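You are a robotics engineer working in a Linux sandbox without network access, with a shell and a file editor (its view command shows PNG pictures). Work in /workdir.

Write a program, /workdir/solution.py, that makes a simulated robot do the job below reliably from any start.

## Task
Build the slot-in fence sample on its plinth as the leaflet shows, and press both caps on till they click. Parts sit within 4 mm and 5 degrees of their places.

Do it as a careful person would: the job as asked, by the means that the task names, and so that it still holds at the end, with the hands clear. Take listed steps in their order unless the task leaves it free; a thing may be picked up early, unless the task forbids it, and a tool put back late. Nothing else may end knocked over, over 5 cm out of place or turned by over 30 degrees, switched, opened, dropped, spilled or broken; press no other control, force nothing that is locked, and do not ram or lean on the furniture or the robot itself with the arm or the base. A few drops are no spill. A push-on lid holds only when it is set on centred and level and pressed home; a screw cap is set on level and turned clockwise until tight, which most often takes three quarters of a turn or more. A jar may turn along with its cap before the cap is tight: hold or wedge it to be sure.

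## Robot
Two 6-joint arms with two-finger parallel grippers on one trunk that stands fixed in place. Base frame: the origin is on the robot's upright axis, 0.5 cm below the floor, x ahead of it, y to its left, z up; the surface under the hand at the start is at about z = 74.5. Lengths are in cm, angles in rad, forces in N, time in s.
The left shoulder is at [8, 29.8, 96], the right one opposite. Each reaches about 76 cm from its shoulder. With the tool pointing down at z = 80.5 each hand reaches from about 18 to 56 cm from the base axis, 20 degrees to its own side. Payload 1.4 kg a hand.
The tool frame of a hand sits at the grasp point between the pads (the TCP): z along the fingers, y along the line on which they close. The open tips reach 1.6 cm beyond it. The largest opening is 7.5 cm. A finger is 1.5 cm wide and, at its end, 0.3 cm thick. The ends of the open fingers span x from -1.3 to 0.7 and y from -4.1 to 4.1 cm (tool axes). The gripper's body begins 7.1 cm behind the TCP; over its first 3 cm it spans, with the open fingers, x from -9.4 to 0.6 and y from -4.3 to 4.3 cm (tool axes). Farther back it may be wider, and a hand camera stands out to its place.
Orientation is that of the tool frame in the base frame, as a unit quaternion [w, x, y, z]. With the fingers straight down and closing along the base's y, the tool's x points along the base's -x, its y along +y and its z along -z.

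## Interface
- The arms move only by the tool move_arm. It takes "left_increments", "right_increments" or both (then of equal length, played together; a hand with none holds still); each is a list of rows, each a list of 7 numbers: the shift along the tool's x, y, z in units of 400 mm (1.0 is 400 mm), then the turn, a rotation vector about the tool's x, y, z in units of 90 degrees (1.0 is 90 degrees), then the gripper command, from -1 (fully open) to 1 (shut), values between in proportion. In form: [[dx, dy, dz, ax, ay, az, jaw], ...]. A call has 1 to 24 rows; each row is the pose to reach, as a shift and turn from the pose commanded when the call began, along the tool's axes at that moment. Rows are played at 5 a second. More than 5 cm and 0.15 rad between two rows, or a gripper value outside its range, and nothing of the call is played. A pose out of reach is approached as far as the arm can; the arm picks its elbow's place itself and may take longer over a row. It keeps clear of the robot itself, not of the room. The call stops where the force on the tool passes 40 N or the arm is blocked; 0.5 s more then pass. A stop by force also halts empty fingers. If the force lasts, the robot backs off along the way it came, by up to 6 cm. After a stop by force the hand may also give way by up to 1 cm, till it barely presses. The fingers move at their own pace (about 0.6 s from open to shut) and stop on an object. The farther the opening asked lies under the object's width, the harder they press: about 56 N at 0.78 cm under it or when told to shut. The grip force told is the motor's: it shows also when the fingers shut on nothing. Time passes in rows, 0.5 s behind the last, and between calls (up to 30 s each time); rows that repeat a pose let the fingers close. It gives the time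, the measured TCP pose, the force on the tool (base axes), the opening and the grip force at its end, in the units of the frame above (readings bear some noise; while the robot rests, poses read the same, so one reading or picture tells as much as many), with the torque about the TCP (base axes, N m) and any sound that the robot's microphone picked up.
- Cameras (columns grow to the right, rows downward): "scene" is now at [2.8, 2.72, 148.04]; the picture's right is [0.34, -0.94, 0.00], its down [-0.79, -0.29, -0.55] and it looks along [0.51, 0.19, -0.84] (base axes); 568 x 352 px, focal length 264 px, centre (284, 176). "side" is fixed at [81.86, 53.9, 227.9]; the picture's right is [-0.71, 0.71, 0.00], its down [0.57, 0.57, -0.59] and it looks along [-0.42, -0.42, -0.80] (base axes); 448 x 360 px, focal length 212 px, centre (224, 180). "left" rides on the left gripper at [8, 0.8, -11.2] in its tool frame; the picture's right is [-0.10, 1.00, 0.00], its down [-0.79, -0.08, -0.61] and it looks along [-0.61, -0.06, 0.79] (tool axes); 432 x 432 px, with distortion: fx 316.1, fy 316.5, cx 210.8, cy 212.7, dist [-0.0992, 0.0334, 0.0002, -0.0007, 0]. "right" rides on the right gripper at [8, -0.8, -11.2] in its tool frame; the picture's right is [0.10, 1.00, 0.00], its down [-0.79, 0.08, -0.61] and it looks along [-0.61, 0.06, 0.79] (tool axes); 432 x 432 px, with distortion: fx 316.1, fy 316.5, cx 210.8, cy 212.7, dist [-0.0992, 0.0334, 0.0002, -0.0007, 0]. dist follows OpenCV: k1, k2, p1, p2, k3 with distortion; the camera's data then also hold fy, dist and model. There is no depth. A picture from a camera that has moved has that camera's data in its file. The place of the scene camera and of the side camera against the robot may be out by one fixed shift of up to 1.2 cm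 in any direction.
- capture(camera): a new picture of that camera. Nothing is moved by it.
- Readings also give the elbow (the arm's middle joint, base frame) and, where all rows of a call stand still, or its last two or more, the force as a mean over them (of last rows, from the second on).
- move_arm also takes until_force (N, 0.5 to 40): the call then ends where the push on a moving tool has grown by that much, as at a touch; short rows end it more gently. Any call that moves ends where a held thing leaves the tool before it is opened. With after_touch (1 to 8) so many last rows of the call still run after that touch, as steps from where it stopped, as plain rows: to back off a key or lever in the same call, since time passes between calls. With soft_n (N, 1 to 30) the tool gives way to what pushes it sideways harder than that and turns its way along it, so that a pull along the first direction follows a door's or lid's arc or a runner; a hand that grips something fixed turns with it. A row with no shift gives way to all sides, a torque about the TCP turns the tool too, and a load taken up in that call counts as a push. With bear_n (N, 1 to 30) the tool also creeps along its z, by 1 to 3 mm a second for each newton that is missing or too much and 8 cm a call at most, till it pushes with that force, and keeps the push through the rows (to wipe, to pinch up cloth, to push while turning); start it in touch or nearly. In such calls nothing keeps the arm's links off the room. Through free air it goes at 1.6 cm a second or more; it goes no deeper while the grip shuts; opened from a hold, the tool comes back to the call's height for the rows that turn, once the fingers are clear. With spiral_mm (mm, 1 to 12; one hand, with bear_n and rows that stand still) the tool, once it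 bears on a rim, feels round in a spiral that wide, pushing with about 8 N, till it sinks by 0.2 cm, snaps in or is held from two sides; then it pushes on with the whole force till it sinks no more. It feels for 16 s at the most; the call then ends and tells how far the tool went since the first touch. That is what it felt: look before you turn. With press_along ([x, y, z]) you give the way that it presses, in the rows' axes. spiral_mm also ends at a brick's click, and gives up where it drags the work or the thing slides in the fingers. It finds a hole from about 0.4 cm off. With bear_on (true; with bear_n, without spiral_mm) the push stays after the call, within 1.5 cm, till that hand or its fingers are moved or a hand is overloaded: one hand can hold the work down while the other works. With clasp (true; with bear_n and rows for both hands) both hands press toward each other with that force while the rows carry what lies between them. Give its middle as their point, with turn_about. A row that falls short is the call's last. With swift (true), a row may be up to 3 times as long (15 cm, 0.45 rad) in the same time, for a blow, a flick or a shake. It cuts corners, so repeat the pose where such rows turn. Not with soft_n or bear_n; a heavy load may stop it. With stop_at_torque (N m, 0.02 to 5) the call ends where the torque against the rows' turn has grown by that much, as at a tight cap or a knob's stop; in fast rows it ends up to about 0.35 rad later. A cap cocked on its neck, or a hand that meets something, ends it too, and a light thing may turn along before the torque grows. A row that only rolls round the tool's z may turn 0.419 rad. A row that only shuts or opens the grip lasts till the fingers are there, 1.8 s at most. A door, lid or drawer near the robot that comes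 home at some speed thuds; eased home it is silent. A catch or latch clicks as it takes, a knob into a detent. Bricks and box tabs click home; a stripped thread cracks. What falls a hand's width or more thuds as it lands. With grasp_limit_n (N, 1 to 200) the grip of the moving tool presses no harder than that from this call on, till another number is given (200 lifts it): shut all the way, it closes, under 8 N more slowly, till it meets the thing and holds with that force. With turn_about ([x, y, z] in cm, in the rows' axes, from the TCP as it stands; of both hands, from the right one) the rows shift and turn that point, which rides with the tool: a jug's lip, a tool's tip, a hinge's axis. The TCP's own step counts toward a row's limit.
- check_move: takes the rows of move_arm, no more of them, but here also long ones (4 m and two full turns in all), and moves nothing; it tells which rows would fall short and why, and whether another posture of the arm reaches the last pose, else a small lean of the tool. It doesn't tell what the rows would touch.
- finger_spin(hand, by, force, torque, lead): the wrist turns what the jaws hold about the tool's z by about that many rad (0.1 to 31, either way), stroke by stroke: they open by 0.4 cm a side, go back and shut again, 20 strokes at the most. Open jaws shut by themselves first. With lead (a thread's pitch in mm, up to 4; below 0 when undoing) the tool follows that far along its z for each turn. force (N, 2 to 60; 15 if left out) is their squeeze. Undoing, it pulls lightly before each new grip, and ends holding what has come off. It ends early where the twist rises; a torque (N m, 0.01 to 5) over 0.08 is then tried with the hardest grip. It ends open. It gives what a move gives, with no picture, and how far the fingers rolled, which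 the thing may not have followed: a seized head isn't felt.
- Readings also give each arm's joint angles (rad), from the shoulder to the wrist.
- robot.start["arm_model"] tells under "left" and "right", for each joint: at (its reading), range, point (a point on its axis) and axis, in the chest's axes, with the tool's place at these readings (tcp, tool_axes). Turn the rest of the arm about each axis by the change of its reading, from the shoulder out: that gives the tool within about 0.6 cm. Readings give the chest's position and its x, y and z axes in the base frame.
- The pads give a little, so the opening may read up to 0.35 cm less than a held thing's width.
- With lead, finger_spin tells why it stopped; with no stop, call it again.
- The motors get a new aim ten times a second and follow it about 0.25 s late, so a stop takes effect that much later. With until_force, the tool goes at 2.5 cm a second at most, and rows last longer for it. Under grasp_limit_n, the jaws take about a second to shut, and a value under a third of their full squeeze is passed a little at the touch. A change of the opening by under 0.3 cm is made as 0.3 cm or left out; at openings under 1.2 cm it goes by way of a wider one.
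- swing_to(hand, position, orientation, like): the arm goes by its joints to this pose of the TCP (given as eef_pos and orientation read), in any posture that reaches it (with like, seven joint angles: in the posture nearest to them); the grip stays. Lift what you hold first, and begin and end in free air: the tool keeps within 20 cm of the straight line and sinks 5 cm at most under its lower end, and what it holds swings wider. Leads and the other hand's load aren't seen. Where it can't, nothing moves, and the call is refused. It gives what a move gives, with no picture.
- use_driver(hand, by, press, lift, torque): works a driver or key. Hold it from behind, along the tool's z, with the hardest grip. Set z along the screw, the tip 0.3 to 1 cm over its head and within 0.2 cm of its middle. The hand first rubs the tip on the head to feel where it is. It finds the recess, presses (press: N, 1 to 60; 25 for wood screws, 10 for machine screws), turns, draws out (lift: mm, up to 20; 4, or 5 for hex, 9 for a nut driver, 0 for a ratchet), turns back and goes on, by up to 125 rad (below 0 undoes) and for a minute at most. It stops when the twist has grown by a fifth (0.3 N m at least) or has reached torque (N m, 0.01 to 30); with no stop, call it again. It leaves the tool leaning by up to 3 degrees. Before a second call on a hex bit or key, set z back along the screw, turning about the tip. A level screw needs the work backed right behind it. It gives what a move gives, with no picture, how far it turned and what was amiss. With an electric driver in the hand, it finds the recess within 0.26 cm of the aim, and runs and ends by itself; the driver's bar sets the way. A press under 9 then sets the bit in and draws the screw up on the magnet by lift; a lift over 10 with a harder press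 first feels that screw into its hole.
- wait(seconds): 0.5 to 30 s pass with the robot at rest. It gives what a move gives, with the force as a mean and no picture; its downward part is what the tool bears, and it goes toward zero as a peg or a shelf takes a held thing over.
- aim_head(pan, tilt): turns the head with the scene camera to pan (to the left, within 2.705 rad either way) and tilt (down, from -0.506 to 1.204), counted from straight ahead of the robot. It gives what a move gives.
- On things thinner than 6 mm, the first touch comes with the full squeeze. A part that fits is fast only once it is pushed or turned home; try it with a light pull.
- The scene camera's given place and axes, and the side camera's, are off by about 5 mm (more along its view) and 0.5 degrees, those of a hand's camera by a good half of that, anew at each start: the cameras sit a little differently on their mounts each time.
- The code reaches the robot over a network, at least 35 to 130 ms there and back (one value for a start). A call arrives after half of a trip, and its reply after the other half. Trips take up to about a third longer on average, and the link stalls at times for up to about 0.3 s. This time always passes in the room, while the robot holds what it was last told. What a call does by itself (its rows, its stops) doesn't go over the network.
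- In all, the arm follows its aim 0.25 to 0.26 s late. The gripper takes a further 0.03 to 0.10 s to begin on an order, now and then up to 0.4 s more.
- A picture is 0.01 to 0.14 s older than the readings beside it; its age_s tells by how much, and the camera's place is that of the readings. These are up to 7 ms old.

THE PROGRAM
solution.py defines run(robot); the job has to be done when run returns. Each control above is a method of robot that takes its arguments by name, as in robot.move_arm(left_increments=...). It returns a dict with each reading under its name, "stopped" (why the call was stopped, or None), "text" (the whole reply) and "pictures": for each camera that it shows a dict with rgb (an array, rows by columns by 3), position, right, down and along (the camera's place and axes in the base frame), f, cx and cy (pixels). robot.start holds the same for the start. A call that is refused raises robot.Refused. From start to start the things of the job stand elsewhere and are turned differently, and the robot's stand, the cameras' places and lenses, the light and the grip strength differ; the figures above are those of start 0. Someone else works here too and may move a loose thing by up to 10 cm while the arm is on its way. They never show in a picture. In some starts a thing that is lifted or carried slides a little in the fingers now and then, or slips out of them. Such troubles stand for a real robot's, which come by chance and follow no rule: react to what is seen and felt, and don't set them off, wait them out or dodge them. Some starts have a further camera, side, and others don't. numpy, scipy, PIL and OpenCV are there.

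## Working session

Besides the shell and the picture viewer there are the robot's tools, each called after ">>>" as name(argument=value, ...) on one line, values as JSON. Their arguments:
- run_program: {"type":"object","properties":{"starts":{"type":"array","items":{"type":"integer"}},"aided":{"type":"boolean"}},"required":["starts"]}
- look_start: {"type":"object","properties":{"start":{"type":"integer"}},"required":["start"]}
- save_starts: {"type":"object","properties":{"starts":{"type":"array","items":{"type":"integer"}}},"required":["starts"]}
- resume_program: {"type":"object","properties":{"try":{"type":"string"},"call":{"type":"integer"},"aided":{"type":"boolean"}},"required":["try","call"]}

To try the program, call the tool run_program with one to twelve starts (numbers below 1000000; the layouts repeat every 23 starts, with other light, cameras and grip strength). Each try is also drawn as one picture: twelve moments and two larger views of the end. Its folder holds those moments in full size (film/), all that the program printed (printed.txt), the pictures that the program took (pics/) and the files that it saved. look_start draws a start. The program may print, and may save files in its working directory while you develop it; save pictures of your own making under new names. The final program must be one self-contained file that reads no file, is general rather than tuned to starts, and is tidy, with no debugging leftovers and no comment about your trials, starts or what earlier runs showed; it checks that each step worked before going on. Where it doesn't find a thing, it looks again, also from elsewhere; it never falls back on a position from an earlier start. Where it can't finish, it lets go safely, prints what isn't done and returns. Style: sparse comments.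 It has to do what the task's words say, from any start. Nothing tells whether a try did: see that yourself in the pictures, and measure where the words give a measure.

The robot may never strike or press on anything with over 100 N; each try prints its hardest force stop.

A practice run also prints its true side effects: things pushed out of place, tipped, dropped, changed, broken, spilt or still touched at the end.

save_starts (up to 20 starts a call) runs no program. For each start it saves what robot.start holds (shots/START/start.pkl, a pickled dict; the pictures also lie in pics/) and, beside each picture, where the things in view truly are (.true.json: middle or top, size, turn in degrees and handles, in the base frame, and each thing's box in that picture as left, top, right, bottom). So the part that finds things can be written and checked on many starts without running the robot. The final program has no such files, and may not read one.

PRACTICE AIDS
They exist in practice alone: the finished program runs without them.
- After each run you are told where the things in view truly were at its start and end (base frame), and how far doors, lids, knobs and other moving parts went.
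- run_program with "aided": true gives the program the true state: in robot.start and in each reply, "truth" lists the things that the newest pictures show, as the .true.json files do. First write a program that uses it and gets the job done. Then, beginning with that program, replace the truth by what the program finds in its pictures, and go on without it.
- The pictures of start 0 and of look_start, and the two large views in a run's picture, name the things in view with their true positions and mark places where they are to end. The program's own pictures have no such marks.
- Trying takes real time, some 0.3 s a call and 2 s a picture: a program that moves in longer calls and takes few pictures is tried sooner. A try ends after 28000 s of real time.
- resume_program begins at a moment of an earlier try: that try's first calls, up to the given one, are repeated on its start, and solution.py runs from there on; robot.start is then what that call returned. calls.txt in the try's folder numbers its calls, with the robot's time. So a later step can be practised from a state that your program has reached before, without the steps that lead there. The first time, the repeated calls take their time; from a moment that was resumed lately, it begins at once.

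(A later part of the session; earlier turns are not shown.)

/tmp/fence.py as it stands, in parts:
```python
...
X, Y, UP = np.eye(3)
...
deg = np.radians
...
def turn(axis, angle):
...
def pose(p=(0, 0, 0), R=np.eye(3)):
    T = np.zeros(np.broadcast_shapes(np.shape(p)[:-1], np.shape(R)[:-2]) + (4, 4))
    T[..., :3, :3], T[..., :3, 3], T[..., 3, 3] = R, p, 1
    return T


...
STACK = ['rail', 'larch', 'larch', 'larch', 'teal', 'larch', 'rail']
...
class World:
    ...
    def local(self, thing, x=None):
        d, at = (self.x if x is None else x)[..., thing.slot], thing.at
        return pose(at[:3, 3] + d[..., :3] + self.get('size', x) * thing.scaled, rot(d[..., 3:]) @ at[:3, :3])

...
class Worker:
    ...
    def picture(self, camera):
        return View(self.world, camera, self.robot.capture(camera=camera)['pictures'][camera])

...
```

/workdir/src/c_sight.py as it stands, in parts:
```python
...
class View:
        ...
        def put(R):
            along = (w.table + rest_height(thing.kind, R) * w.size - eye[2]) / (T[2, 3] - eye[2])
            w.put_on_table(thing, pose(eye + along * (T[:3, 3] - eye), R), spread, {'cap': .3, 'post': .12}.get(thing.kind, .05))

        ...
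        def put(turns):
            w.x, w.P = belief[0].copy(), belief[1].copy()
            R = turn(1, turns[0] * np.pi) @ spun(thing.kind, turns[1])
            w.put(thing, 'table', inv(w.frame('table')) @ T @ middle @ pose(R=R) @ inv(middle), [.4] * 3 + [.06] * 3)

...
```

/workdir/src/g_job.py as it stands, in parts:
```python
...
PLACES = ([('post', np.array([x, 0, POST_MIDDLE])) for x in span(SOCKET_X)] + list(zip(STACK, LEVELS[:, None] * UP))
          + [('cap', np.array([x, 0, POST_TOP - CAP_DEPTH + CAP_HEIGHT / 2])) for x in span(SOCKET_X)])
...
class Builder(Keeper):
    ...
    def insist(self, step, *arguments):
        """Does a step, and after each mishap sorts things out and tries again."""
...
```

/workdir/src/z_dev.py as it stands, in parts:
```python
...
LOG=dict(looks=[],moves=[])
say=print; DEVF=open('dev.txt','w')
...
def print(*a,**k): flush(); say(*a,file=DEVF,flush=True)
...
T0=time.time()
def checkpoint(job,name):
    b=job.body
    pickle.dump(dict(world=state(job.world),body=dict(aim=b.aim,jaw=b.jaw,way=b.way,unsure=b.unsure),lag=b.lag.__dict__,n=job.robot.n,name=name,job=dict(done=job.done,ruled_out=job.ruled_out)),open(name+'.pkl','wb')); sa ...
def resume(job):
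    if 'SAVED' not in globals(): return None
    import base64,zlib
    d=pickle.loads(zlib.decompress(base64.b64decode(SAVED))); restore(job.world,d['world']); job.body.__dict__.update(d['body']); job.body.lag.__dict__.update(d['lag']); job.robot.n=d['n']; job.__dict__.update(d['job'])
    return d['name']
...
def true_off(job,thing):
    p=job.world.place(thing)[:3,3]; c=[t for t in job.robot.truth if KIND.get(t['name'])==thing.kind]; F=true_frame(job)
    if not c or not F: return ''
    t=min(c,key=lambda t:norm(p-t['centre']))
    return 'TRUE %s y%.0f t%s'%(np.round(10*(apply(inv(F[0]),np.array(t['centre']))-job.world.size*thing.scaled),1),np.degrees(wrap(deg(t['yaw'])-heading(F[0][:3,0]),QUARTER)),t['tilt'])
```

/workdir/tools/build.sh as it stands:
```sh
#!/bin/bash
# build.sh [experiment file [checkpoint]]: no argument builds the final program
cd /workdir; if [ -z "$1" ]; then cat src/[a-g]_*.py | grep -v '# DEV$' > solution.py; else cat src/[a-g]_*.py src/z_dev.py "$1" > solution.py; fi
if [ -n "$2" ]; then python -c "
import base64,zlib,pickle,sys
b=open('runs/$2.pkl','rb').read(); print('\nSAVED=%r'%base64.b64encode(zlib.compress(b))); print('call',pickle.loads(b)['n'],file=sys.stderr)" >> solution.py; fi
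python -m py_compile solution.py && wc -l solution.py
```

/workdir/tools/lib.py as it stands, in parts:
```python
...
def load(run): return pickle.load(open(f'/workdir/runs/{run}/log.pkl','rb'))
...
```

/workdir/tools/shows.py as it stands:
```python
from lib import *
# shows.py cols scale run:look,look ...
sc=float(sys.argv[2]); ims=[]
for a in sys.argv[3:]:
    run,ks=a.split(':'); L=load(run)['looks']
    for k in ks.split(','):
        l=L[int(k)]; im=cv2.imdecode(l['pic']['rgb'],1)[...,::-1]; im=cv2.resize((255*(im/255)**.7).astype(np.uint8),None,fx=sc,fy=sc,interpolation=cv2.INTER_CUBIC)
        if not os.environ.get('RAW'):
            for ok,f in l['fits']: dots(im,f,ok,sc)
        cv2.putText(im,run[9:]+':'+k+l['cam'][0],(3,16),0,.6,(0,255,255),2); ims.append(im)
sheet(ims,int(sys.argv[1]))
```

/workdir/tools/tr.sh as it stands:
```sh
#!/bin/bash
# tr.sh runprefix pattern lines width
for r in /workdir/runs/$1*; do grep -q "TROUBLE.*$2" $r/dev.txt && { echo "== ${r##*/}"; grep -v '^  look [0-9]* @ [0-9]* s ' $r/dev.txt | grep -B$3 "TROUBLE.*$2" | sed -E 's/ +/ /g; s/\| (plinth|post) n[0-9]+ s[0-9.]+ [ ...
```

>>> run_program(starts=[113,123,124,125,126,127,128,129,130,131,132,133], aided=true)

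```text
start 113: the program ran to its end; ended at 1161 s after 517 calls; force stops 0; side effects: none; picture: runs/038_start113/film.png
truly, at the start (base frame, cm): fence plinth middle [53.1, 16.0, 75.6], turned -89.0 degrees; grooved post middle [64.2, 42.7, 83.7], turned -60.0 degrees; grooved post middle [72.5, -11.7, 83.7], turned -70.0 degrees; fence rail middle [45.3, 48.7, 73.9], turned -91.0 degrees; larch slat middle [35.8, -11.6, 74.5], turned -94.0 degrees; larch slat middle [36.2, 44.8, 74.5], turned -116.0 degrees; larch slat middle [60.9, -16.4, 74.5], turned -48.0 degrees; teal slat middle [53.0, 45.8, 74.5], turned -84.0 degrees; larch slat middle [57.9, 47.0, 74.5], turned -86.0 degrees; fence rail middle [48.1, -21.1, 73.9], turned -91.0 degrees; pyramid cap middle [37.9, 18.9, 74.1], turned -89.0 degrees; pyramid cap middle [42.1, 6.0, 74.1], turned -112.0 degrees; fence sample leaflet middle [72.9, 15.9, 86.1], turned -88.0 degrees
truly, at the end (base frame, cm): fence plinth middle [53.1, 16.0, 75.6], turned -89.0 degrees; grooved post middle [52.8, 26.3, 86.2], turned -89.0 degrees; grooved post middle [53.3, 5.7, 86.2], turned -88.0 degrees; fence rail middle [53.0, 16.1, 95.0], turned 91.0 degrees; larch slat middle [53.0, 15.9, 81.5], turned -89.0 degrees; larch slat middle [53.1, 16.0, 84.3], turned 92.0 degrees; larch slat middle [53.1, 16.0, 87.1], turned -88.0 degrees; teal slat middle [53.0, 16.0, 89.9], turned 92.0 degrees; larch slat middle [53.0, 16.0, 92.7], turned -88.0 degrees; fence rail middle [53.1, 15.9, 79.3], turned -89.0 degrees; pyramid cap middle [52.8, 26.3, 97.2], turned -89.0 degrees; pyramid cap middle [53.3, 5.7, 97.2], turned -88.0 degrees
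no refit
T8: rail is not where it was
done 11 calls 517 looks 127 real 1362

start 123: the program ran to its end; ended at 1066 s after 491 calls; force stops 0; side effects: none; picture: runs/038_start123/film.png
truly, at the start (base frame, cm): fence plinth middle [60.7, 3.3, 76.6], turned -96.0 degrees; grooved post middle [70.2, 34.5, 84.9], turned -117.0 degrees; grooved post middle [67.9, -24.2, 84.9], turned -87.0 degrees; fence rail middle [50.6, 29.8, 74.8], turned -97.0 degrees; larch slat middle [37.8, -15.7, 75.4], turned -96.0 degrees; larch slat middle [38.9, 28.0, 75.4], turned -70.0 degrees; larch slat middle [52.4, -28.1, 75.4], turned -86.0 degrees; teal slat middle [56.3, 39.4, 75.4], turned -85.0 degrees; larch slat middle [61.4, 34.4, 75.4], turned -91.0 degrees; fence rail middle [47.8, -22.7, 74.8], turned -94.0 degrees; pyramid cap middle [44.5, 12.8, 75.0], turned -115.0 degrees; pyramid cap middle [43.0, 3.4, 75.0], turned -87.0 degrees
truly, at the end (base frame, cm): fence plinth middle [60.7, 3.3, 76.6], turned -96.0 degrees; grooved post middle [61.7, 13.9, 87.5], turned -96.0 degrees; grooved post middle [59.7, -7.3, 87.5], turned -96.0 degrees; fence rail middle [60.7, 3.2, 96.5], turned -96.0 degrees; larch slat middle [60.7, 3.3, 82.6], turned -95.0 degrees; larch slat middle [60.7, 3.1, 85.5], turned -96.0 degrees; larch slat middle [60.7, 3.3, 88.4], turned 84.0 degrees; teal slat middle [60.7, 3.1, 91.3], turned 84.0 degrees; larch slat middle [60.7, 3.2, 94.2], turned -96.0 degrees; fence rail middle [60.7, 3.3, 80.3], turned 84.0 degrees; pyramid cap middle [61.7, 13.9, 98.8], turned -96.0 degrees; pyramid cap middle [59.7, -7.3, 98.8], turned -95.0 degrees
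done 11 calls 491 looks 122 real 1294

start 124: the program ran to its end; ended at 1146 s after 508 calls; force stops 0; side effects: none; picture: runs/038_start124/film.png
truly, at the start (base frame, cm): fence plinth middle [55.8, 8.1, 75.8], turned -93.0 degrees; grooved post middle [68.4, 31.7, 84.7], turned -111.0 degrees; grooved post middle [61.6, -21.2, 84.7], turned -121.0 degrees; fence rail middle [50.3, 38.0, 73.9], turned -96.0 degrees; larch slat middle [31.5, -19.1, 74.6], turned -94.0 degrees; larch slat middle [36.0, 34.4, 74.6], turned -91.0 degrees; larch slat middle [53.0, -25.1, 74.6], turned -92.0 degrees; teal slat middle [56.0, 40.8, 74.6], turned -98.0 degrees; larch slat middle [62.5, 38.6, 74.6], turned -96.0 degrees; fence rail middle [47.0, -26.4, 73.9], turned -102.0 degrees; pyramid cap middle [43.4, 19.7, 74.2], turned -99.0 degrees; pyramid cap middle [43.5, -2.2, 74.2], turned -90.0 degrees
truly, at the end (base frame, cm): fence plinth middle [55.9, 8.1, 75.8], turned -93.0 degrees; grooved post middle [56.4, 19.3, 87.5], turned -92.0 degrees; grooved post middle [55.3, -3.3, 87.5], turned -93.0 degrees; fence rail middle [55.9, 8.1, 97.1], turned 87.0 degrees; larch slat middle [55.8, 7.9, 82.3], turned -93.0 degrees; larch slat middle [55.9, 8.0, 85.3], turned 87.0 degrees; larch slat middle [55.9, 8.0, 88.4], turned -92.0 degrees; teal slat middle [55.9, 8.0, 91.5], turned -92.0 degrees; larch slat middle [55.9, 8.1, 94.6], turned 87.0 degrees; fence rail middle [55.8, 7.9, 79.8], turned -93.0 degrees; pyramid cap middle [56.4, 19.3, 99.4], turned -92.0 degrees; pyramid cap middle [55.3, -3.3, 99.4], turned -93.0 degrees
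done 11 calls 508 looks 124 real 1367

start 125: the program ran to its end; ended at 1113 s after 503 calls; force stops 0; side effects: none; picture: runs/038_start125/film.png
truly, at the start (base frame, cm): fence plinth middle [52.5, 21.3, 76.3], turned -79.0 degrees; grooved post middle [61.6, 50.0, 85.5], turned -49.0 degrees; grooved post middle [62.4, -0.2, 85.5], turned -39.0 degrees; fence rail middle [37.9, 54.8, 74.4], turned -97.0 degrees; larch slat middle [36.4, -5.5, 75.0], turned -92.0 degrees; larch slat middle [26.3, 47.4, 75.0], turned -71.0 degrees; larch slat middle [57.6, -12.2, 75.0], turned -67.0 degrees; teal slat middle [52.4, 56.7, 75.0], turned -79.0 degrees; larch slat middle [47.6, 55.5, 75.0], turned -78.0 degrees; fence rail middle [51.5, -10.6, 74.4], turned -76.0 degrees; pyramid cap middle [36.0, 25.1, 74.6], turned -107.0 degrees; pyramid cap middle [37.8, 14.6, 74.6], turned -80.0 degrees
truly, at the end (base frame, cm): fence plinth middle [52.5, 21.3, 76.3], turned -79.0 degrees; grooved post middle [50.4, 32.8, 88.3], turned -79.0 degrees; grooved post middle [54.7, 9.8, 88.3], turned -80.0 degrees; fence rail middle [52.5, 21.4, 98.2], turned -79.0 degrees; larch slat middle [52.5, 21.2, 83.0], turned -79.0 degrees; larch slat middle [52.5, 21.4, 86.1], turned -79.0 degrees; larch slat middle [52.5, 21.3, 89.3], turned -79.0 degrees; teal slat middle [52.5, 21.3, 92.5], turned -79.0 degrees; larch slat middle [52.5, 21.3, 95.7], turned -79.0 degrees; fence rail middle [52.5, 21.2, 80.4], turned -79.0 degrees; pyramid cap middle [50.4, 32.8, 100.7], turned -168.0 degrees; pyramid cap middle [54.7, 9.8, 100.7], turned -79.0 degrees
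done 11 calls 503 looks 121 real 1318

start 126: the program ran to its end; ended at 1078 s after 495 calls; force stops 0; side effects: none; picture: runs/038_start126/film.png
truly, at the start (base frame, cm): fence plinth middle [56.1, 16.1, 76.8], turned -82.0 degrees; grooved post middle [64.6, 39.2, 85.8], turned -64.0 degrees; grooved post middle [67.9, -9.5, 85.8], turned -46.0 degrees; fence rail middle [43.7, 48.2, 74.9], turned -82.0 degrees; larch slat middle [45.5, -7.0, 75.5], turned -97.0 degrees; larch slat middle [34.6, 35.0, 75.5], turned -106.0 degrees; larch slat middle [57.8, -18.1, 75.5], turned -80.0 degrees; teal slat middle [50.1, 50.3, 75.5], turned -91.0 degrees; larch slat middle [56.7, 50.1, 75.5], turned -80.0 degrees; fence rail middle [53.7, -19.0, 74.9], turned -84.0 degrees; pyramid cap middle [39.7, 18.8, 75.1], turned -106.0 degrees; pyramid cap middle [43.9, 8.1, 75.1], turned -69.0 degrees
truly, at the end (base frame, cm): fence plinth middle [56.1, 16.1, 76.8], turned -82.0 degrees; grooved post middle [54.5, 27.5, 88.6], turned -81.0 degrees; grooved post middle [57.8, 4.7, 88.6], turned -82.0 degrees; fence rail middle [56.1, 16.2, 98.4], turned 98.0 degrees; larch slat middle [56.1, 16.1, 83.3], turned -82.0 degrees; larch slat middle [56.1, 16.1, 86.5], turned 98.0 degrees; larch slat middle [56.1, 16.2, 89.6], turned 98.0 degrees; teal slat middle [56.1, 16.2, 92.8], turned 98.0 degrees; larch slat middle [56.1, 16.2, 95.9], turned 98.0 degrees; fence rail middle [56.1, 16.0, 80.8], turned -82.0 degrees; pyramid cap middle [54.5, 27.5, 100.8], turned -81.0 degrees; pyramid cap middle [57.8, 4.7, 100.8], turned -83.0 degrees
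T7: larch is not where it was
done 11 calls 495 looks 125 real 1317

start 127: the program ran to its end; ended at 1105 s after 493 calls; force stops 0; side effects: none; picture: runs/038_start127/film.png
truly, at the start (base frame, cm): fence plinth middle [56.0, 20.3, 75.9], turned -80.0 degrees; grooved post middle [56.2, 54.9, 84.0], turned -78.0 degrees; grooved post middle [67.0, -2.8, 84.0], turned -46.0 degrees; fence rail middle [37.9, 48.5, 74.2], turned -78.0 degrees; larch slat middle [51.5, -14.8, 74.7], turned -90.0 degrees; larch slat middle [32.5, 37.5, 74.7], turned -97.0 degrees; larch slat middle [60.8, -11.9, 74.7], turned -93.0 degrees; teal slat middle [40.6, 56.0, 74.7], turned -78.0 degrees; larch slat middle [49.2, 47.7, 74.7], turned -80.0 degrees; fence rail middle [38.6, -3.2, 74.2], turned -69.0 degrees; pyramid cap middle [39.3, 21.1, 74.3], turned -75.0 degrees; pyramid cap middle [43.9, 12.1, 74.3], turned -58.0 degrees; fence sample leaflet middle [72.5, 29.1, 86.1], turned -76.0 degrees
truly, at the end (base frame, cm): fence plinth middle [56.0, 20.3, 75.9], turned -80.0 degrees; grooved post middle [54.3, 30.5, 86.5], turned -80.0 degrees; grooved post middle [57.7, 10.1, 86.5], turned -80.0 degrees; fence rail middle [56.0, 20.4, 95.2], turned 100.0 degrees; larch slat middle [56.0, 20.3, 84.6], turned -80.0 degrees; larch slat middle [56.0, 20.2, 81.7], turned 100.0 degrees; larch slat middle [56.0, 20.3, 87.4], turned 100.0 degrees; teal slat middle [56.0, 20.3, 90.2], turned 100.0 degrees; larch slat middle [56.0, 20.4, 93.0], turned 100.0 degrees; fence rail middle [56.0, 20.2, 79.5], turned -81.0 degrees; pyramid cap middle [54.3, 30.5, 97.4], turned 10.0 degrees; pyramid cap middle [57.7, 10.1, 97.4], turned -79.0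 degrees
done 11 calls 493 looks 123 real 1307

start 128: the program ran to its end; ended at 1443 s after 631 calls; force stops 0; side effects: none; picture: runs/038_start128/film.png
truly, at the start (base frame, cm): fence plinth middle [56.9, 3.0, 75.7], turned -99.0 degrees; grooved post middle [73.4, 28.1, 84.0], turned -82.0 degrees; grooved post middle [58.3, -19.1, 84.0], turned -66.0 degrees; fence rail middle [53.2, 38.4, 73.9], turned -105.0 degrees; larch slat middle [30.8, -12.7, 74.5], turned -104.0 degrees; larch slat middle [41.8, 32.4, 74.5], turned -80.0 degrees; larch slat middle [52.8, -32.5, 74.5], turned -101.0 degrees; teal slat middle [58.4, 34.2, 74.5], turned -100.0 degrees; larch slat middle [65.5, 33.0, 74.5], turned -97.0 degrees; fence rail middle [36.7, -11.5, 73.9], turned -93.0 degrees; pyramid cap middle [45.4, 5.6, 74.1], turned -105.0 degrees; pyramid cap middle [43.5, -2.0, 74.1], turned -97.0 degrees
truly, at the end (base frame, cm): fence plinth middle [56.9, 3.0, 75.7], turned -99.0 degrees; grooved post middle [58.6, 13.4, 86.6], turned -99.0 degrees; grooved post middle [55.1, -7.5, 86.6], turned -99.0 degrees; fence rail middle [56.9, 2.9, 95.6], turned 80.0 degrees; larch slat middle [56.9, 3.0, 81.7], turned -99.0 degrees; larch slat middle [56.9, 2.9, 84.6], turned -99.0 degrees; larch slat middle [56.9, 2.8, 87.5], turned 81.0 degrees; teal slat middle [56.9, 2.8, 90.4], turned -100.0 degrees; larch slat middle [56.9, 2.9, 93.3], turned -100.0 degrees; fence rail middle [56.9, 3.0, 79.4], turned -99.0 degrees; pyramid cap middle [58.6, 13.4, 97.9], turned -99.0 degrees; pyramid cap middle [55.1, -7.5, 97.9], turned 171.0 degrees
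T1: post did not go in
T3: larch did not go in
T3: larch did not go in
T8: stopped in row 4 (left hand): held thing left tool; commanded pose is 
T9: left arm fell short
done 11 calls 631 looks 150 real 1749

start 129: the program ran to its end; ended at 1121 s after 501 calls; force stops 0; side effects: none; picture: runs/038_start129/film.png
truly, at the start (base frame, cm): fence plinth middle [57.9, 13.3, 77.2], turned -82.0 degrees; grooved post middle [66.5, 39.1, 86.0], turned -109.0 degrees; grooved post middle [62.9, -12.1, 86.0], turned -59.0 degrees; fence rail middle [45.4, 45.4, 75.2], turned -89.0 degrees; larch slat middle [38.0, -13.8, 75.9], turned -119.0 degrees; larch slat middle [38.2, 40.9, 75.9], turned -98.0 degrees; larch slat middle [54.6, -18.5, 75.9], turned -93.0 degrees; teal slat middle [53.1, 45.4, 75.9], turned -84.0 degrees; larch slat middle [59.0, 47.4, 75.9], turned -99.0 degrees; fence rail middle [49.3, -21.1, 75.2], turned -88.0 degrees; pyramid cap middle [45.8, 17.4, 75.5], turned -89.0 degrees; pyramid cap middle [43.1, 3.9, 75.5], turned -104.0 degrees
truly, at the end (base frame, cm): fence plinth middle [57.9, 13.3, 77.2], turned -82.0 degrees; grooved post middle [56.3, 24.5, 88.8], turned -82.0 degrees; grooved post middle [59.6, 2.0, 88.8], turned -82.0 degrees; fence rail middle [58.0, 13.1, 98.5], turned 98.0 degrees; larch slat middle [58.0, 13.2, 83.6], turned 98.0 degrees; larch slat middle [58.0, 13.2, 86.7], turned 98.0 degrees; larch slat middle [58.0, 13.1, 89.8], turned -82.0 degrees; teal slat middle [58.0, 13.1, 92.9], turned 98.0 degrees; larch slat middle [58.0, 13.1, 96.0], turned -82.0 degrees; fence rail middle [57.9, 13.4, 81.1], turned 98.0 degrees; pyramid cap middle [56.3, 24.5, 100.9], turned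 -82.0 degrees; pyramid cap middle [59.6, 2.0, 100.9], turned -172.0 degrees
done 11 calls 501 looks 125 real 1359

start 130: the program ran to its end; ended at 1086 s after 494 calls; force stops 0; side effects: none; picture: runs/038_start130/film.png
truly, at the start (base frame, cm): fence plinth middle [54.0, 14.6, 76.4], turned -81.0 degrees; grooved post middle [62.7, 39.9, 84.4], turned -80.0 degrees; grooved post middle [61.9, -13.2, 84.4], turned -70.0 degrees; fence rail middle [33.2, 35.5, 74.7], turned -97.0 degrees; larch slat middle [37.6, -14.2, 75.3], turned -110.0 degrees; larch slat middle [40.6, 50.9, 75.3], turned -72.0 degrees; larch slat middle [55.9, -15.9, 75.3], turned -75.0 degrees; teal slat middle [49.6, 46.8, 75.3], turned -87.0 degrees; larch slat middle [55.3, 46.4, 75.3], turned -71.0 degrees; fence rail middle [48.8, -15.8, 74.7], turned -82.0 degrees; pyramid cap middle [39.8, 15.6, 74.9], turned -77.0 degrees; pyramid cap middle [43.7, 6.1, 74.9], turned -83.0 degrees
truly, at the end (base frame, cm): fence plinth middle [54.0, 14.6, 76.4], turned -81.0 degrees; grooved post middle [52.4, 24.7, 86.9], turned -81.0 degrees; grooved post middle [55.6, 4.5, 86.9], turned -81.0 degrees; fence rail middle [54.0, 14.5, 80.0], turned -81.0 degrees; larch slat middle [54.0, 14.5, 82.2], turned -81.0 degrees; larch slat middle [54.0, 14.6, 87.8], turned -81.0 degrees; larch slat middle [54.0, 14.7, 85.0], turned -81.0 degrees; teal slat middle [54.0, 14.6, 90.6], turned -81.0 degrees; larch slat middle [54.0, 14.6, 93.4], turned -81.0 degrees; fence rail middle [54.0, 14.7, 95.6], turned -81.0 degrees; pyramid cap middle [52.4, 24.7, 97.8], turned 9.0 degrees; pyramid cap middle [55.6, 4.5, 97.8], turned -80.0 degrees
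done 11 calls 494 looks 121 real 1284

start 131: the program ran to its end; ended at 1230 s after 548 calls; force stops 0; side effects: none; picture: runs/038_start131/film.png
truly, at the start (base frame, cm): fence plinth middle [58.5, 7.9, 76.4], turned -85.0 degrees; grooved post middle [73.3, 33.1, 85.2], turned -114.0 degrees; grooved post middle [70.0, -21.2, 85.2], turned -54.0 degrees; fence rail middle [47.9, 41.9, 74.5], turned -87.0 degrees; larch slat middle [31.5, -12.7, 75.1], turned -82.0 degrees; larch slat middle [36.1, 40.2, 75.1], turned -55.0 degrees; larch slat middle [54.7, -22.2, 75.1], turned -87.0 degrees; teal slat middle [55.1, 42.4, 75.1], turned -81.0 degrees; larch slat middle [64.2, 40.9, 75.1], turned -98.0 degrees; fence rail middle [48.0, -21.9, 74.5], turned -85.0 degrees; pyramid cap middle [39.9, 15.1, 74.7], turned -126.0 degrees; pyramid cap middle [42.3, 5.0, 74.7], turned -87.0 degrees
truly, at the end (base frame, cm): fence plinth middle [58.5, 7.9, 76.4], turned -85.0 degrees; grooved post middle [57.5, 19.1, 87.9], turned -85.0 degrees; grooved post middle [59.5, -3.4, 87.9], turned -84.0 degrees; fence rail middle [58.5, 7.8, 97.5], turned -85.0 degrees; larch slat middle [58.5, 7.9, 82.8], turned -85.0 degrees; larch slat middle [58.5, 7.8, 85.8], turned 95.0 degrees; larch slat middle [58.5, 7.9, 88.9], turned -85.0 degrees; teal slat middle [58.5, 7.8, 92.0], turned 95.0 degrees; larch slat middle [58.5, 7.8, 95.0], turned 95.0 degrees; fence rail middle [58.5, 8.0, 80.3], turned -85.0 degrees; pyramid cap middle [57.5, 19.1, 99.9], turned -84.0 degrees; pyramid cap middle [59.5, -3.4, 99.9], turned -175.0 degrees
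T2: grip missed rail
T2: rail lay badly in hand
T3: larch is not where it was
done 11 calls 548 looks 133 real 1431

start 132: the program ran to its end; ended at 1088 s after 503 calls; force stops 0; side effects: none; picture: runs/038_start132/film.png
truly, at the start (base frame, cm): fence plinth middle [60.8, 7.6, 76.7], turned -91.0 degrees; grooved post middle [68.2, 38.1, 85.2], turned -113.0 degrees; grooved post middle [61.3, -17.3, 85.2], turned -103.0 degrees; fence rail middle [49.7, 38.0, 74.9], turned -82.0 degrees; larch slat middle [43.8, -10.9, 75.5], turned -87.0 degrees; larch slat middle [40.2, 42.6, 75.5], turned -108.0 degrees; larch slat middle [49.9, -11.8, 75.5], turned -88.0 degrees; teal slat middle [55.5, 40.9, 75.5], turned -91.0 degrees; larch slat middle [60.7, 35.7, 75.5], turned -94.0 degrees; fence rail middle [37.8, -12.5, 74.9], turned -93.0 degrees; pyramid cap middle [43.0, 20.2, 75.1], turned -60.0 degrees; pyramid cap middle [49.4, 12.6, 75.1], turned -85.0 degrees
truly, at the end (base frame, cm): fence plinth middle [60.8, 7.6, 76.7], turned -91.0 degrees; grooved post middle [61.0, 18.4, 87.8], turned -91.0 degrees; grooved post middle [60.4, -3.2, 87.8], turned -91.0 degrees; fence rail middle [60.7, 7.5, 97.0], turned 89.0 degrees; larch slat middle [60.7, 7.7, 82.9], turned -91.0 degrees; larch slat middle [60.7, 7.5, 88.7], turned 89.0 degrees; larch slat middle [60.7, 7.6, 85.8], turned -91.0 degrees; teal slat middle [60.7, 7.5, 91.7], turned -91.0 degrees; larch slat middle [60.7, 7.5, 94.6], turned -91.0 degrees; fence rail middle [60.7, 7.7, 80.5], turned -91.0 degrees; pyramid cap middle [60.4, -3.2, 99.3], turned -91.0 degrees; pyramid cap middle [61.0, 18.4, 99.3], turned -91.0 degrees
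done 11 calls 503 looks 124 real 1298

start 133: the program ran to its end; ended at 1110 s after 502 calls; force stops 0; side effects: none; picture: runs/038_start133/film.png
truly, at the start (base frame, cm): fence plinth middle [54.1, 16.9, 76.7], turned -83.0 degrees; grooved post middle [65.8, 46.4, 84.6], turned -98.0 degrees; grooved post middle [65.9, -6.7, 84.6], turned -101.0 degrees; fence rail middle [41.5, 44.3, 74.9], turned -89.0 degrees; larch slat middle [41.8, -17.9, 75.5], turned -109.0 degrees; larch slat middle [24.5, 39.3, 75.5], turned -98.0 degrees; larch slat middle [58.2, -13.7, 75.5], turned -75.0 degrees; teal slat middle [48.0, 45.4, 75.5], turned -74.0 degrees; larch slat middle [58.6, 49.4, 75.5], turned -76.0 degrees; fence rail middle [51.7, -18.7, 74.9], turned -78.0 degrees; pyramid cap middle [38.9, 26.0, 75.1], turned -87.0 degrees; pyramid cap middle [44.0, 8.7, 75.1], turned -58.0 degrees
truly, at the end (base frame, cm): fence plinth middle [54.3, 16.8, 76.7], turned -81.0 degrees; grooved post middle [52.7, 26.8, 87.1], turned -81.0 degrees; grooved post middle [55.8, 6.7, 87.1], turned -81.0 degrees; fence rail middle [54.3, 16.9, 95.7], turned 99.0 degrees; larch slat middle [54.3, 16.7, 82.4], turned -81.0 degrees; larch slat middle [54.3, 16.7, 85.2], turned 99.0 degrees; larch slat middle [54.3, 16.8, 88.0], turned 99.0 degrees; teal slat middle [54.3, 16.8, 90.7], turned 99.0 degrees; larch slat middle [54.3, 16.9, 93.5], turned 99.0 degrees; fence rail middle [54.2, 16.7, 80.2], turned -81.0 degrees; pyramid cap middle [52.7, 26.8, 97.9], turned 9.0 degrees; pyramid cap middle [55.8, 6.7, 97.9], turned -80.0 degrees
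done 11 calls 502 looks 122 real 1331
```

```bash
cd /workdir/tools && export OMP_NUM_THREADS=1 && cat > pm.py <<'E'
from lib import *
for r in sum([sorted(glob.glob('../runs/%s*'%a)) for a in sys.argv[1:]],[]):
    L=load(r[8:]); last=None; out=[]
    for k,l in enumerate(L['looks']):
        for t in l['truth']:
            if t['name']=='fence plinth':
                c=np.r_[t['centre'],t['yaw']/5]
                if last is not None and abs(c-last).max()>.25: out.append('look %d-%d @%d %s'%(kk,k,l['n'],((c-last)*[1,1,1,5]).round(1)))
                last=c; kk=k
    if out: print(r[8:],*out)
E
python pm.py 036 037 038; ./tr.sh 038_start128 'did not go in' 7 170;  ./tr.sh 038_start128 'fell short' 4 250; cat ../src/x12.py
```

```text
037_start113 look 45-46 @209 [-9.4  9.8  0.  11. ] look 47-48 @214 [ 0.3 -3.5  0.   0. ]
038_start133 look 43-44 @184 [ 0.2 -0.1  0.   2. ]
== 038_start128
 obs True 0.0 [-0.2 -0.0 0.0] [ 0.0 -0.0 0.1]
 look 31 @ 130 l + n122 s14.4 0.7 z2 P P P P P
 obs True 0.0 [-0.1 -0.4 0.1] [ 0.1 -0.0 0.0]
 start [-1.6 1.1 2.1] [0.2 0.3 0.1]
 entered 2.6 [ 1.1 0.7 -26.8] [-0. 0.3 -0.1]
 look 32 @ 134 l P | post! n24 s1.9 0.4 z0
DEPTH post 2.6 [ 1.0 0.4 -26.8] [ 0. 0.3 -0.1] true [55.3, -7.6, 86.7] y-100.0 t1
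TROUBLE the post did not go in
--
 obs True 0.1 [-0.2 -3.2 -0.2] [-0.2 0.6 0.8]
 look 58 @ 250 r P P P + n40 s2.3 0.9 z0
 obs True 0.0 [ 1.1 -0.5 0.7 ] [-0.0 -0.1 0.1]
 start [1.4 0.6 0.5] [-0.0 0.0 -0.0]
 entered -0.0 [-3.0 0.4 -2.4] [ 1.8 -1.4 0.3]
 look 59 @ 254 r P P | post! n84 s1.4 0.5 z5 + n26 s2.1 0.8 z1
DEPTH larch -0.1 [-2.5 0.4 -1.4] [ 1.9 -1.5 0.4] true [56.9, 3.2, 98.8] y-99.0 t2
TROUBLE the larch did not go in
--
 obs True 0.1 [-2.3 0.1 -0.8] [-0.0 -0.0 -0.0]
 look 64 @ 271 r P P P + n39 s0.7 0.8 z0
 obs True 0.0 [ 0.3 -0.1 0.0] [ 0.0 -0.0 0.1 ]
 start [-0.8 1.3 -3.7] [-0.4 0.2 0.1]
 entered -0.0 [-3.1 2.0 -2.1] [ 1.9 -1.2 0.4]
 look 65 @ 275 r P P P + n39 s1.9 0.8 z1
DEPTH larch -0.1 [-3.9 0.4 -1.2] [ 2. -1.3 -0.4] true [56.9, 3.0, 98.8] y-98.0 t2
TROUBLE the larch did not go in
== 038_start128
 press 6 [2.0, 0.0, 6.3] 0 [ 0.1 -1.3 -0.5] [-0.4 0.4 -0.0]
 ! 580 None {'heard': 'snap'}
 press 12 [0.7, 0.2, 11.5] 1 [ 0.0 -2.9 -3.6] [-0.7 0.2 -0.3]
 ! 582 None {'left hand out of reach, approached as far as the arm can': "row 1 (row 1: the arm can't take that pose from this posture; short by 0.0 cm and 0.052 rad)"}
TROUBLE the left arm fell short
DROP=dict(post=0.,cap=1.,rail=.6,larch=.6,teal=.6); STEPS=11; PLACES[2:9]=[]
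ROWS=dict(post=16,cap=34,rail=80,larch=80,teal=80)
D=dict(left=None)
_play2=Body.play
def play2(s,hand,aims):
    if s.world.held(hand) and D['left'] is not None and norm(aims[-1]-s.aim[hand])>1e-9:
        if D['left']<len(aims):
            k=max(D['left'],2); D['left']=None; t=s.world.held(hand)
            _play2(s,hand,aims[:k]); say('drop',t.kind,apply(inv(s.world.place(s.world.plinth)),s.world.place(t)[:3,3]).round()); print('DROP',t.kind,s.robot.n)
            for jaw in (1-2*min(s.world.opening[hand]+1.,7.5)/7.5,1.):
                s.take(s.robot.move_arm(**{hand+'_increments':[[0,0,0,0,0,0,jaw]]*4}))
            s.aim,s.unsure=dict(s.world.q),set(SIDE)
            D['n']-=1; D['left']=22 if D['n'] else None
            raise Trouble('-')
        D['left']-=len(aims)-1
    _play2(s,hand,aims)
Body.play=play2
_watch=Builder.watch
def watch(s,*a): D['left']=None; return _watch(s,*a)
Builder.watch=watch
def experiment(job):
    rng=np.random.default_rng(int(abs(job.robot.start['left_wrist_force'][0]*10+job.robot.start['left_eef_pos'][0]*1000+job.robot.start['right_eef_pos'][1]*777)))
    try:
        if not resume(job): job.insist(job.get_ready); checkpoint(job,'p0')
        for kind,where in PLACES[job.done:STEPS]:
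            job.part,job.body.clicks=None,0
            D['n']=2; D['left']=int(rng.uniform(12,ROWS[kind])) if rng.random()<DROP[kind] else None
            job.insist(job.fill,kind,where); job.done+=1; checkpoint(job,'p%d'%job.done)
    except Trouble as t: say('GAVE UP',t)
    D['left']=None
    job.insist(job.clear_away)
    job.picture('scene')
    for t in sorted([t for t in job.world.things if t.on=='plinth'],key=lambda t:t.scaled[2]): print('END',t.kind,true_off(job,t))
    say('done',job.done,'calls',job.robot.n,'looks',len(LOG['looks']),'real %.0f'%(time.time()-T0))
TRIES=8
```

```bash
cd /workdir/tools && export OMP_NUM_THREADS=1 && awk '/CHECKPOINT p2/,/CHECKPOINT p3/' ../runs/038_start133/dev.txt | grep -A20 '^low' | cut -c1-230; awk '/CHECKPOINT p3/,/CHECKPOINT p4/' ../runs/038_start128/dev.txt | grep -E '^low|obs|start|entered|DEPTH|examined|took' | cut -c1-150; python shows.py 4 .9 038_start128:57,58,59,64 038_start133:40,41,42,43
```

```text
low [1. 1. 0.] grip left [-0.34  0.94 -0.    2.25 -0.68  0.  ]
  look 40 @ 159 r | plinth n91 s2.9 0.98 z2 | post n54 s1.5 0.71 z0 +! n21 s0.6 0.25 z1 | post n115 s1.9 1.00 z2 + n41 s1.0 0.87 z4 | rail n22 s4.3 0.80 z3 + n27 s2.6 0.94 z1
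  obs True 0.33 off mm [ 2.8   0.65 -1.43] deg [-0.08  0.42 -3.2 ]
  look 41 @ 161 r | post n69 s2.4 0.93 z3 +! n22 s1.6 0.58 z2 | post n56 s0.7 0.53 z1 + n28 s1.9 1.00 z3 | rail n16 s0.6 0.92 z0 + n30 s0.7 0.95 z1
  obs True 0.24 off mm [-0.74  0.15 -0.13] deg [ 0.05  0.2  -0.17]
  look 42 @ 163 r | post n65 s3.7 0.99 z1 + n21 s2.3 0.95 z2 | rail n35 s0.6 0.78 z0 + n26 s2.6 1.00 z0
  obs True 0.08 off mm [ 0.71 -0.12  0.11] deg [ 0.08 -0.02  0.03]
  start off mm [-0.36  0.54  1.33] deg [ 0.22 -0.19 -0.18]
  entered 1.39 off mm [ -0.26   0.64 -15.14] deg [-0.38  0.73 -0.04]
  look 43 @ 167 r | post n55 s1.6 0.99 z4 + n10 s0.5 0.90 z0
DEPTH rail 1.39 off mm [ -0.82  -0.14 -15.15] deg [-0.37  0.74 -0.42] true [53.9, 16.9, 97.0] y-81.0 t1
down 16.66 12.34 off mm [ 0.04  0.27 39.85] deg [ 3.7  -1.78  0.27]
down 12.32 12.16 off mm [1.54 0.3  1.04] deg [ 0.23 -0.31 -0.39]
down 12.16 7.82 off mm [ 5.16  0.63 42.19] deg [ 3.41 -0.44 -0.19]
down 7.94 7.66 off mm [1.41 0.85 2.48] deg [-0.15  0.18 -0.44]
down 3.84 3.44 off mm [1.34 0.66 3.23] deg [ 0.46 -0.42 -0.73]
down 3.58 1.20 off mm [ 1.57  0.9  20.65] deg [ 3.15 -1.7  -0.66]
down 1.95 1.20 off mm [1.31 0.48 5.92] deg [ 0.96 -0.91 -1.14]
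  look 44 @ 184 l | plinth! n225 s3.7 0.74 z29 | plinth n219 s16.4 0.93 z1 | post n82 s3.0 0.93 z0 + n17 s1.0 1.00 z1 | post n63 s1.5 0.98 z0 + n16 s0.7 0.94 z0 | rail n111 s2.2 0.88 z1
SEATED rail 0.6 off mm [-0.   -0.38 -0.98] deg [-0.22  0.01  0.06] TRUE [-0.2 -1.  -1.2] y0 t0 
CHECKPOINT p3 184 clock 391.3 real 449
  took larch right off [-0.15  0.14 -0.04] opening 1.66 1.6487768097877038
  took larch left off [ 0.05  0.04 -0.14] opening 2.83 2.8195059054949496
low [1. 1. 0.] grip left [-0.35  0.94  0.    2.3  -0.66 -0.  ]
  obs True 0.19 off mm [-0.24 -3.23 -0.26] deg [-0.2   0.64  0.84]
  obs True 0.08 off mm [ 1.17 -0.55  0.7 ] deg [-0.02 -0.17  0.15]
  start off mm [1.45 0.68 0.58] deg [-0.04  0.03 -0.05]
  entered -0.03 off mm [-3.08  0.45 -2.44] deg [ 1.85 -1.45  0.33]
DEPTH larch -0.16 off mm [-2.52  0.46 -1.41] deg [ 1.97 -1.58  0.42] true [56.9, 3.2, 98.8] y-99.0 t2
examined [57.51  1.63 98.44] [0.02 0.03 1.  ] true [56.9, 3.1, 98.8] y-99.0 t2
low [1. 1. 0.] grip left [-0.33  0.94 -0.    2.07 -0.38 -0.  ]
  obs True 0.28 off mm [-0.5   2.91  0.08] deg [-0.1  -0.24  0.49]
  obs True 0.12 off mm [-2.33  0.18 -0.85] deg [-0.07 -0.07 -0.06]
  obs True 0.08 off mm [ 0.35 -0.17  0.08] deg [ 0.02 -0.01  0.1 ]
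  start off mm [-0.83  1.36 -3.75] deg [-0.47  0.22  0.13]
  entered -0.04 off mm [-3.18  2.07 -2.11] deg [ 1.95 -1.28  0.49]
DEPTH larch -0.14 off mm [-3.99  0.4  -1.23] deg [ 2.   -1.37 -0.42] true [56.9, 3.0, 98.8] y-98.0 t2
examined [57.56  1.28 98.47] [0.02 0.03 1.  ] true [57.1, 3.0, 98.9] y-98.0 t2
  took larch left off [ 0.09 -0.11 -0.12] opening 2.83 2.8223227884299846
low [1. 1. 0.] grip left [ 0.17 -0.98  0.   -2.39  1.2  -0.  ]
  obs True 0.18 off mm [-0.48  0.82 -0.55] deg [ 0.3  -0.54  0.28]
  obs True 0.09 off mm [ 0.41 -0.67 -0.42] deg [ 0.1  -0.07 -0.07]
  obs True 0.09 off mm [ 0.  0. -0.] deg [-0. -0.  0.]
  start off mm [-0.13  0.76  1.18] deg [-0.14  0.12 -0.03]
  entered 1.97 off mm [  1.31  -0.34 -20.95] deg [ 1.05 -0.62  0.16]
DEPTH larch 1.95 off mm [  0.66  -0.59 -20.46] deg [ 1.02 -0.48 -0.02] true [57.0, 2.7, 96.9] y-98.0 t1
```

View /workdir/v/a.png

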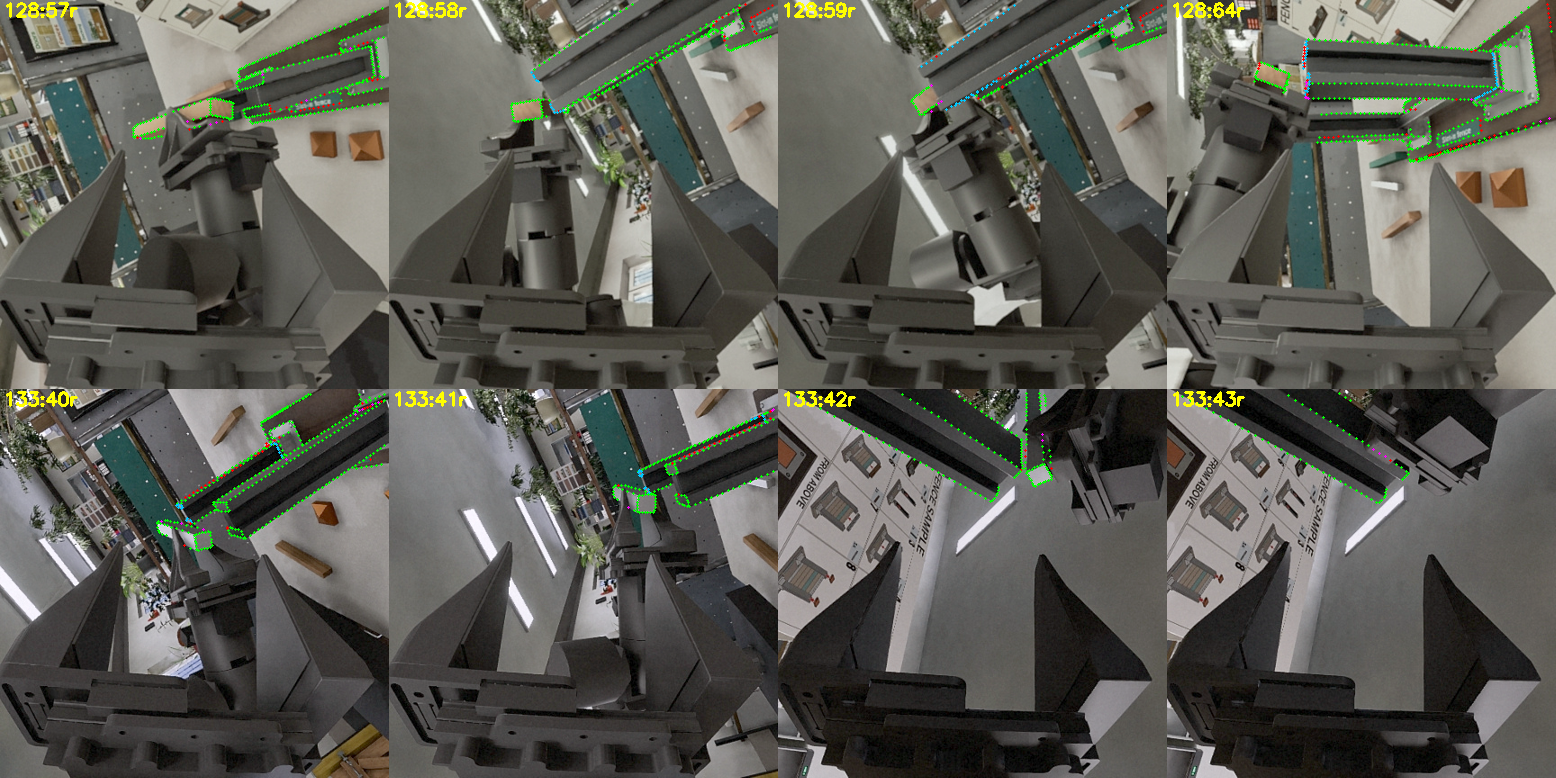

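```bash
cd /workdir && export OMP_NUM_THREADS=1 && cat > src/x14.py <<'E'
STEPS=5; D=dict(bad=False)
_enter=Builder.enter
def enter(s,thing,fitting):
    if D['bad']:
        D['bad']=False; w=s.world; a,end=D['rng'].choice([-5,-4,4,5]),D['rng'].choice([-8,8])
        k=abs(w.local(thing)[1,:3]).argmax()
        w.put(thing,thing.on,w.local(thing)@pose(end*X)@pose(R=turn(k,deg(a)))@pose(-end*X),[.05,.02,.05,.003,.003,.003]); say('skew',thing.kind,a,end); print('SKEW')
    _enter(s,thing,fitting)
Builder.enter=enter
def experiment(job):
    D['rng']=np.random.default_rng(int(abs(job.robot.start['left_wrist_force'][0]*10+job.robot.start['left_eef_pos'][0]*1000+job.robot.start['right_eef_pos'][1]*777)))
    try:
        if not resume(job): job.insist(job.get_ready); checkpoint(job,'p0')
        for kind,where in PLACES[job.done:STEPS]:
            job.part,job.body.clicks=None,0
            D['bad']=kind in STACK
            job.insist(job.fill,kind,where); job.done+=1; checkpoint(job,'p%d'%job.done)
    except Trouble as t: say('GAVE UP',t)
    job.insist(job.clear_away)
    job.picture('scene')
    for t in sorted([t for t in job.world.things if t.on=='plinth'],key=lambda t:t.scaled[2]): print('END',t.kind,true_off(job,t))
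    say('done',job.done,'calls',job.robot.n,'looks',len(LOG['looks']),'real %.0f'%(time.time()-T0))
E
tools/build.sh src/x14.py
```

```text
2008 solution.py
```

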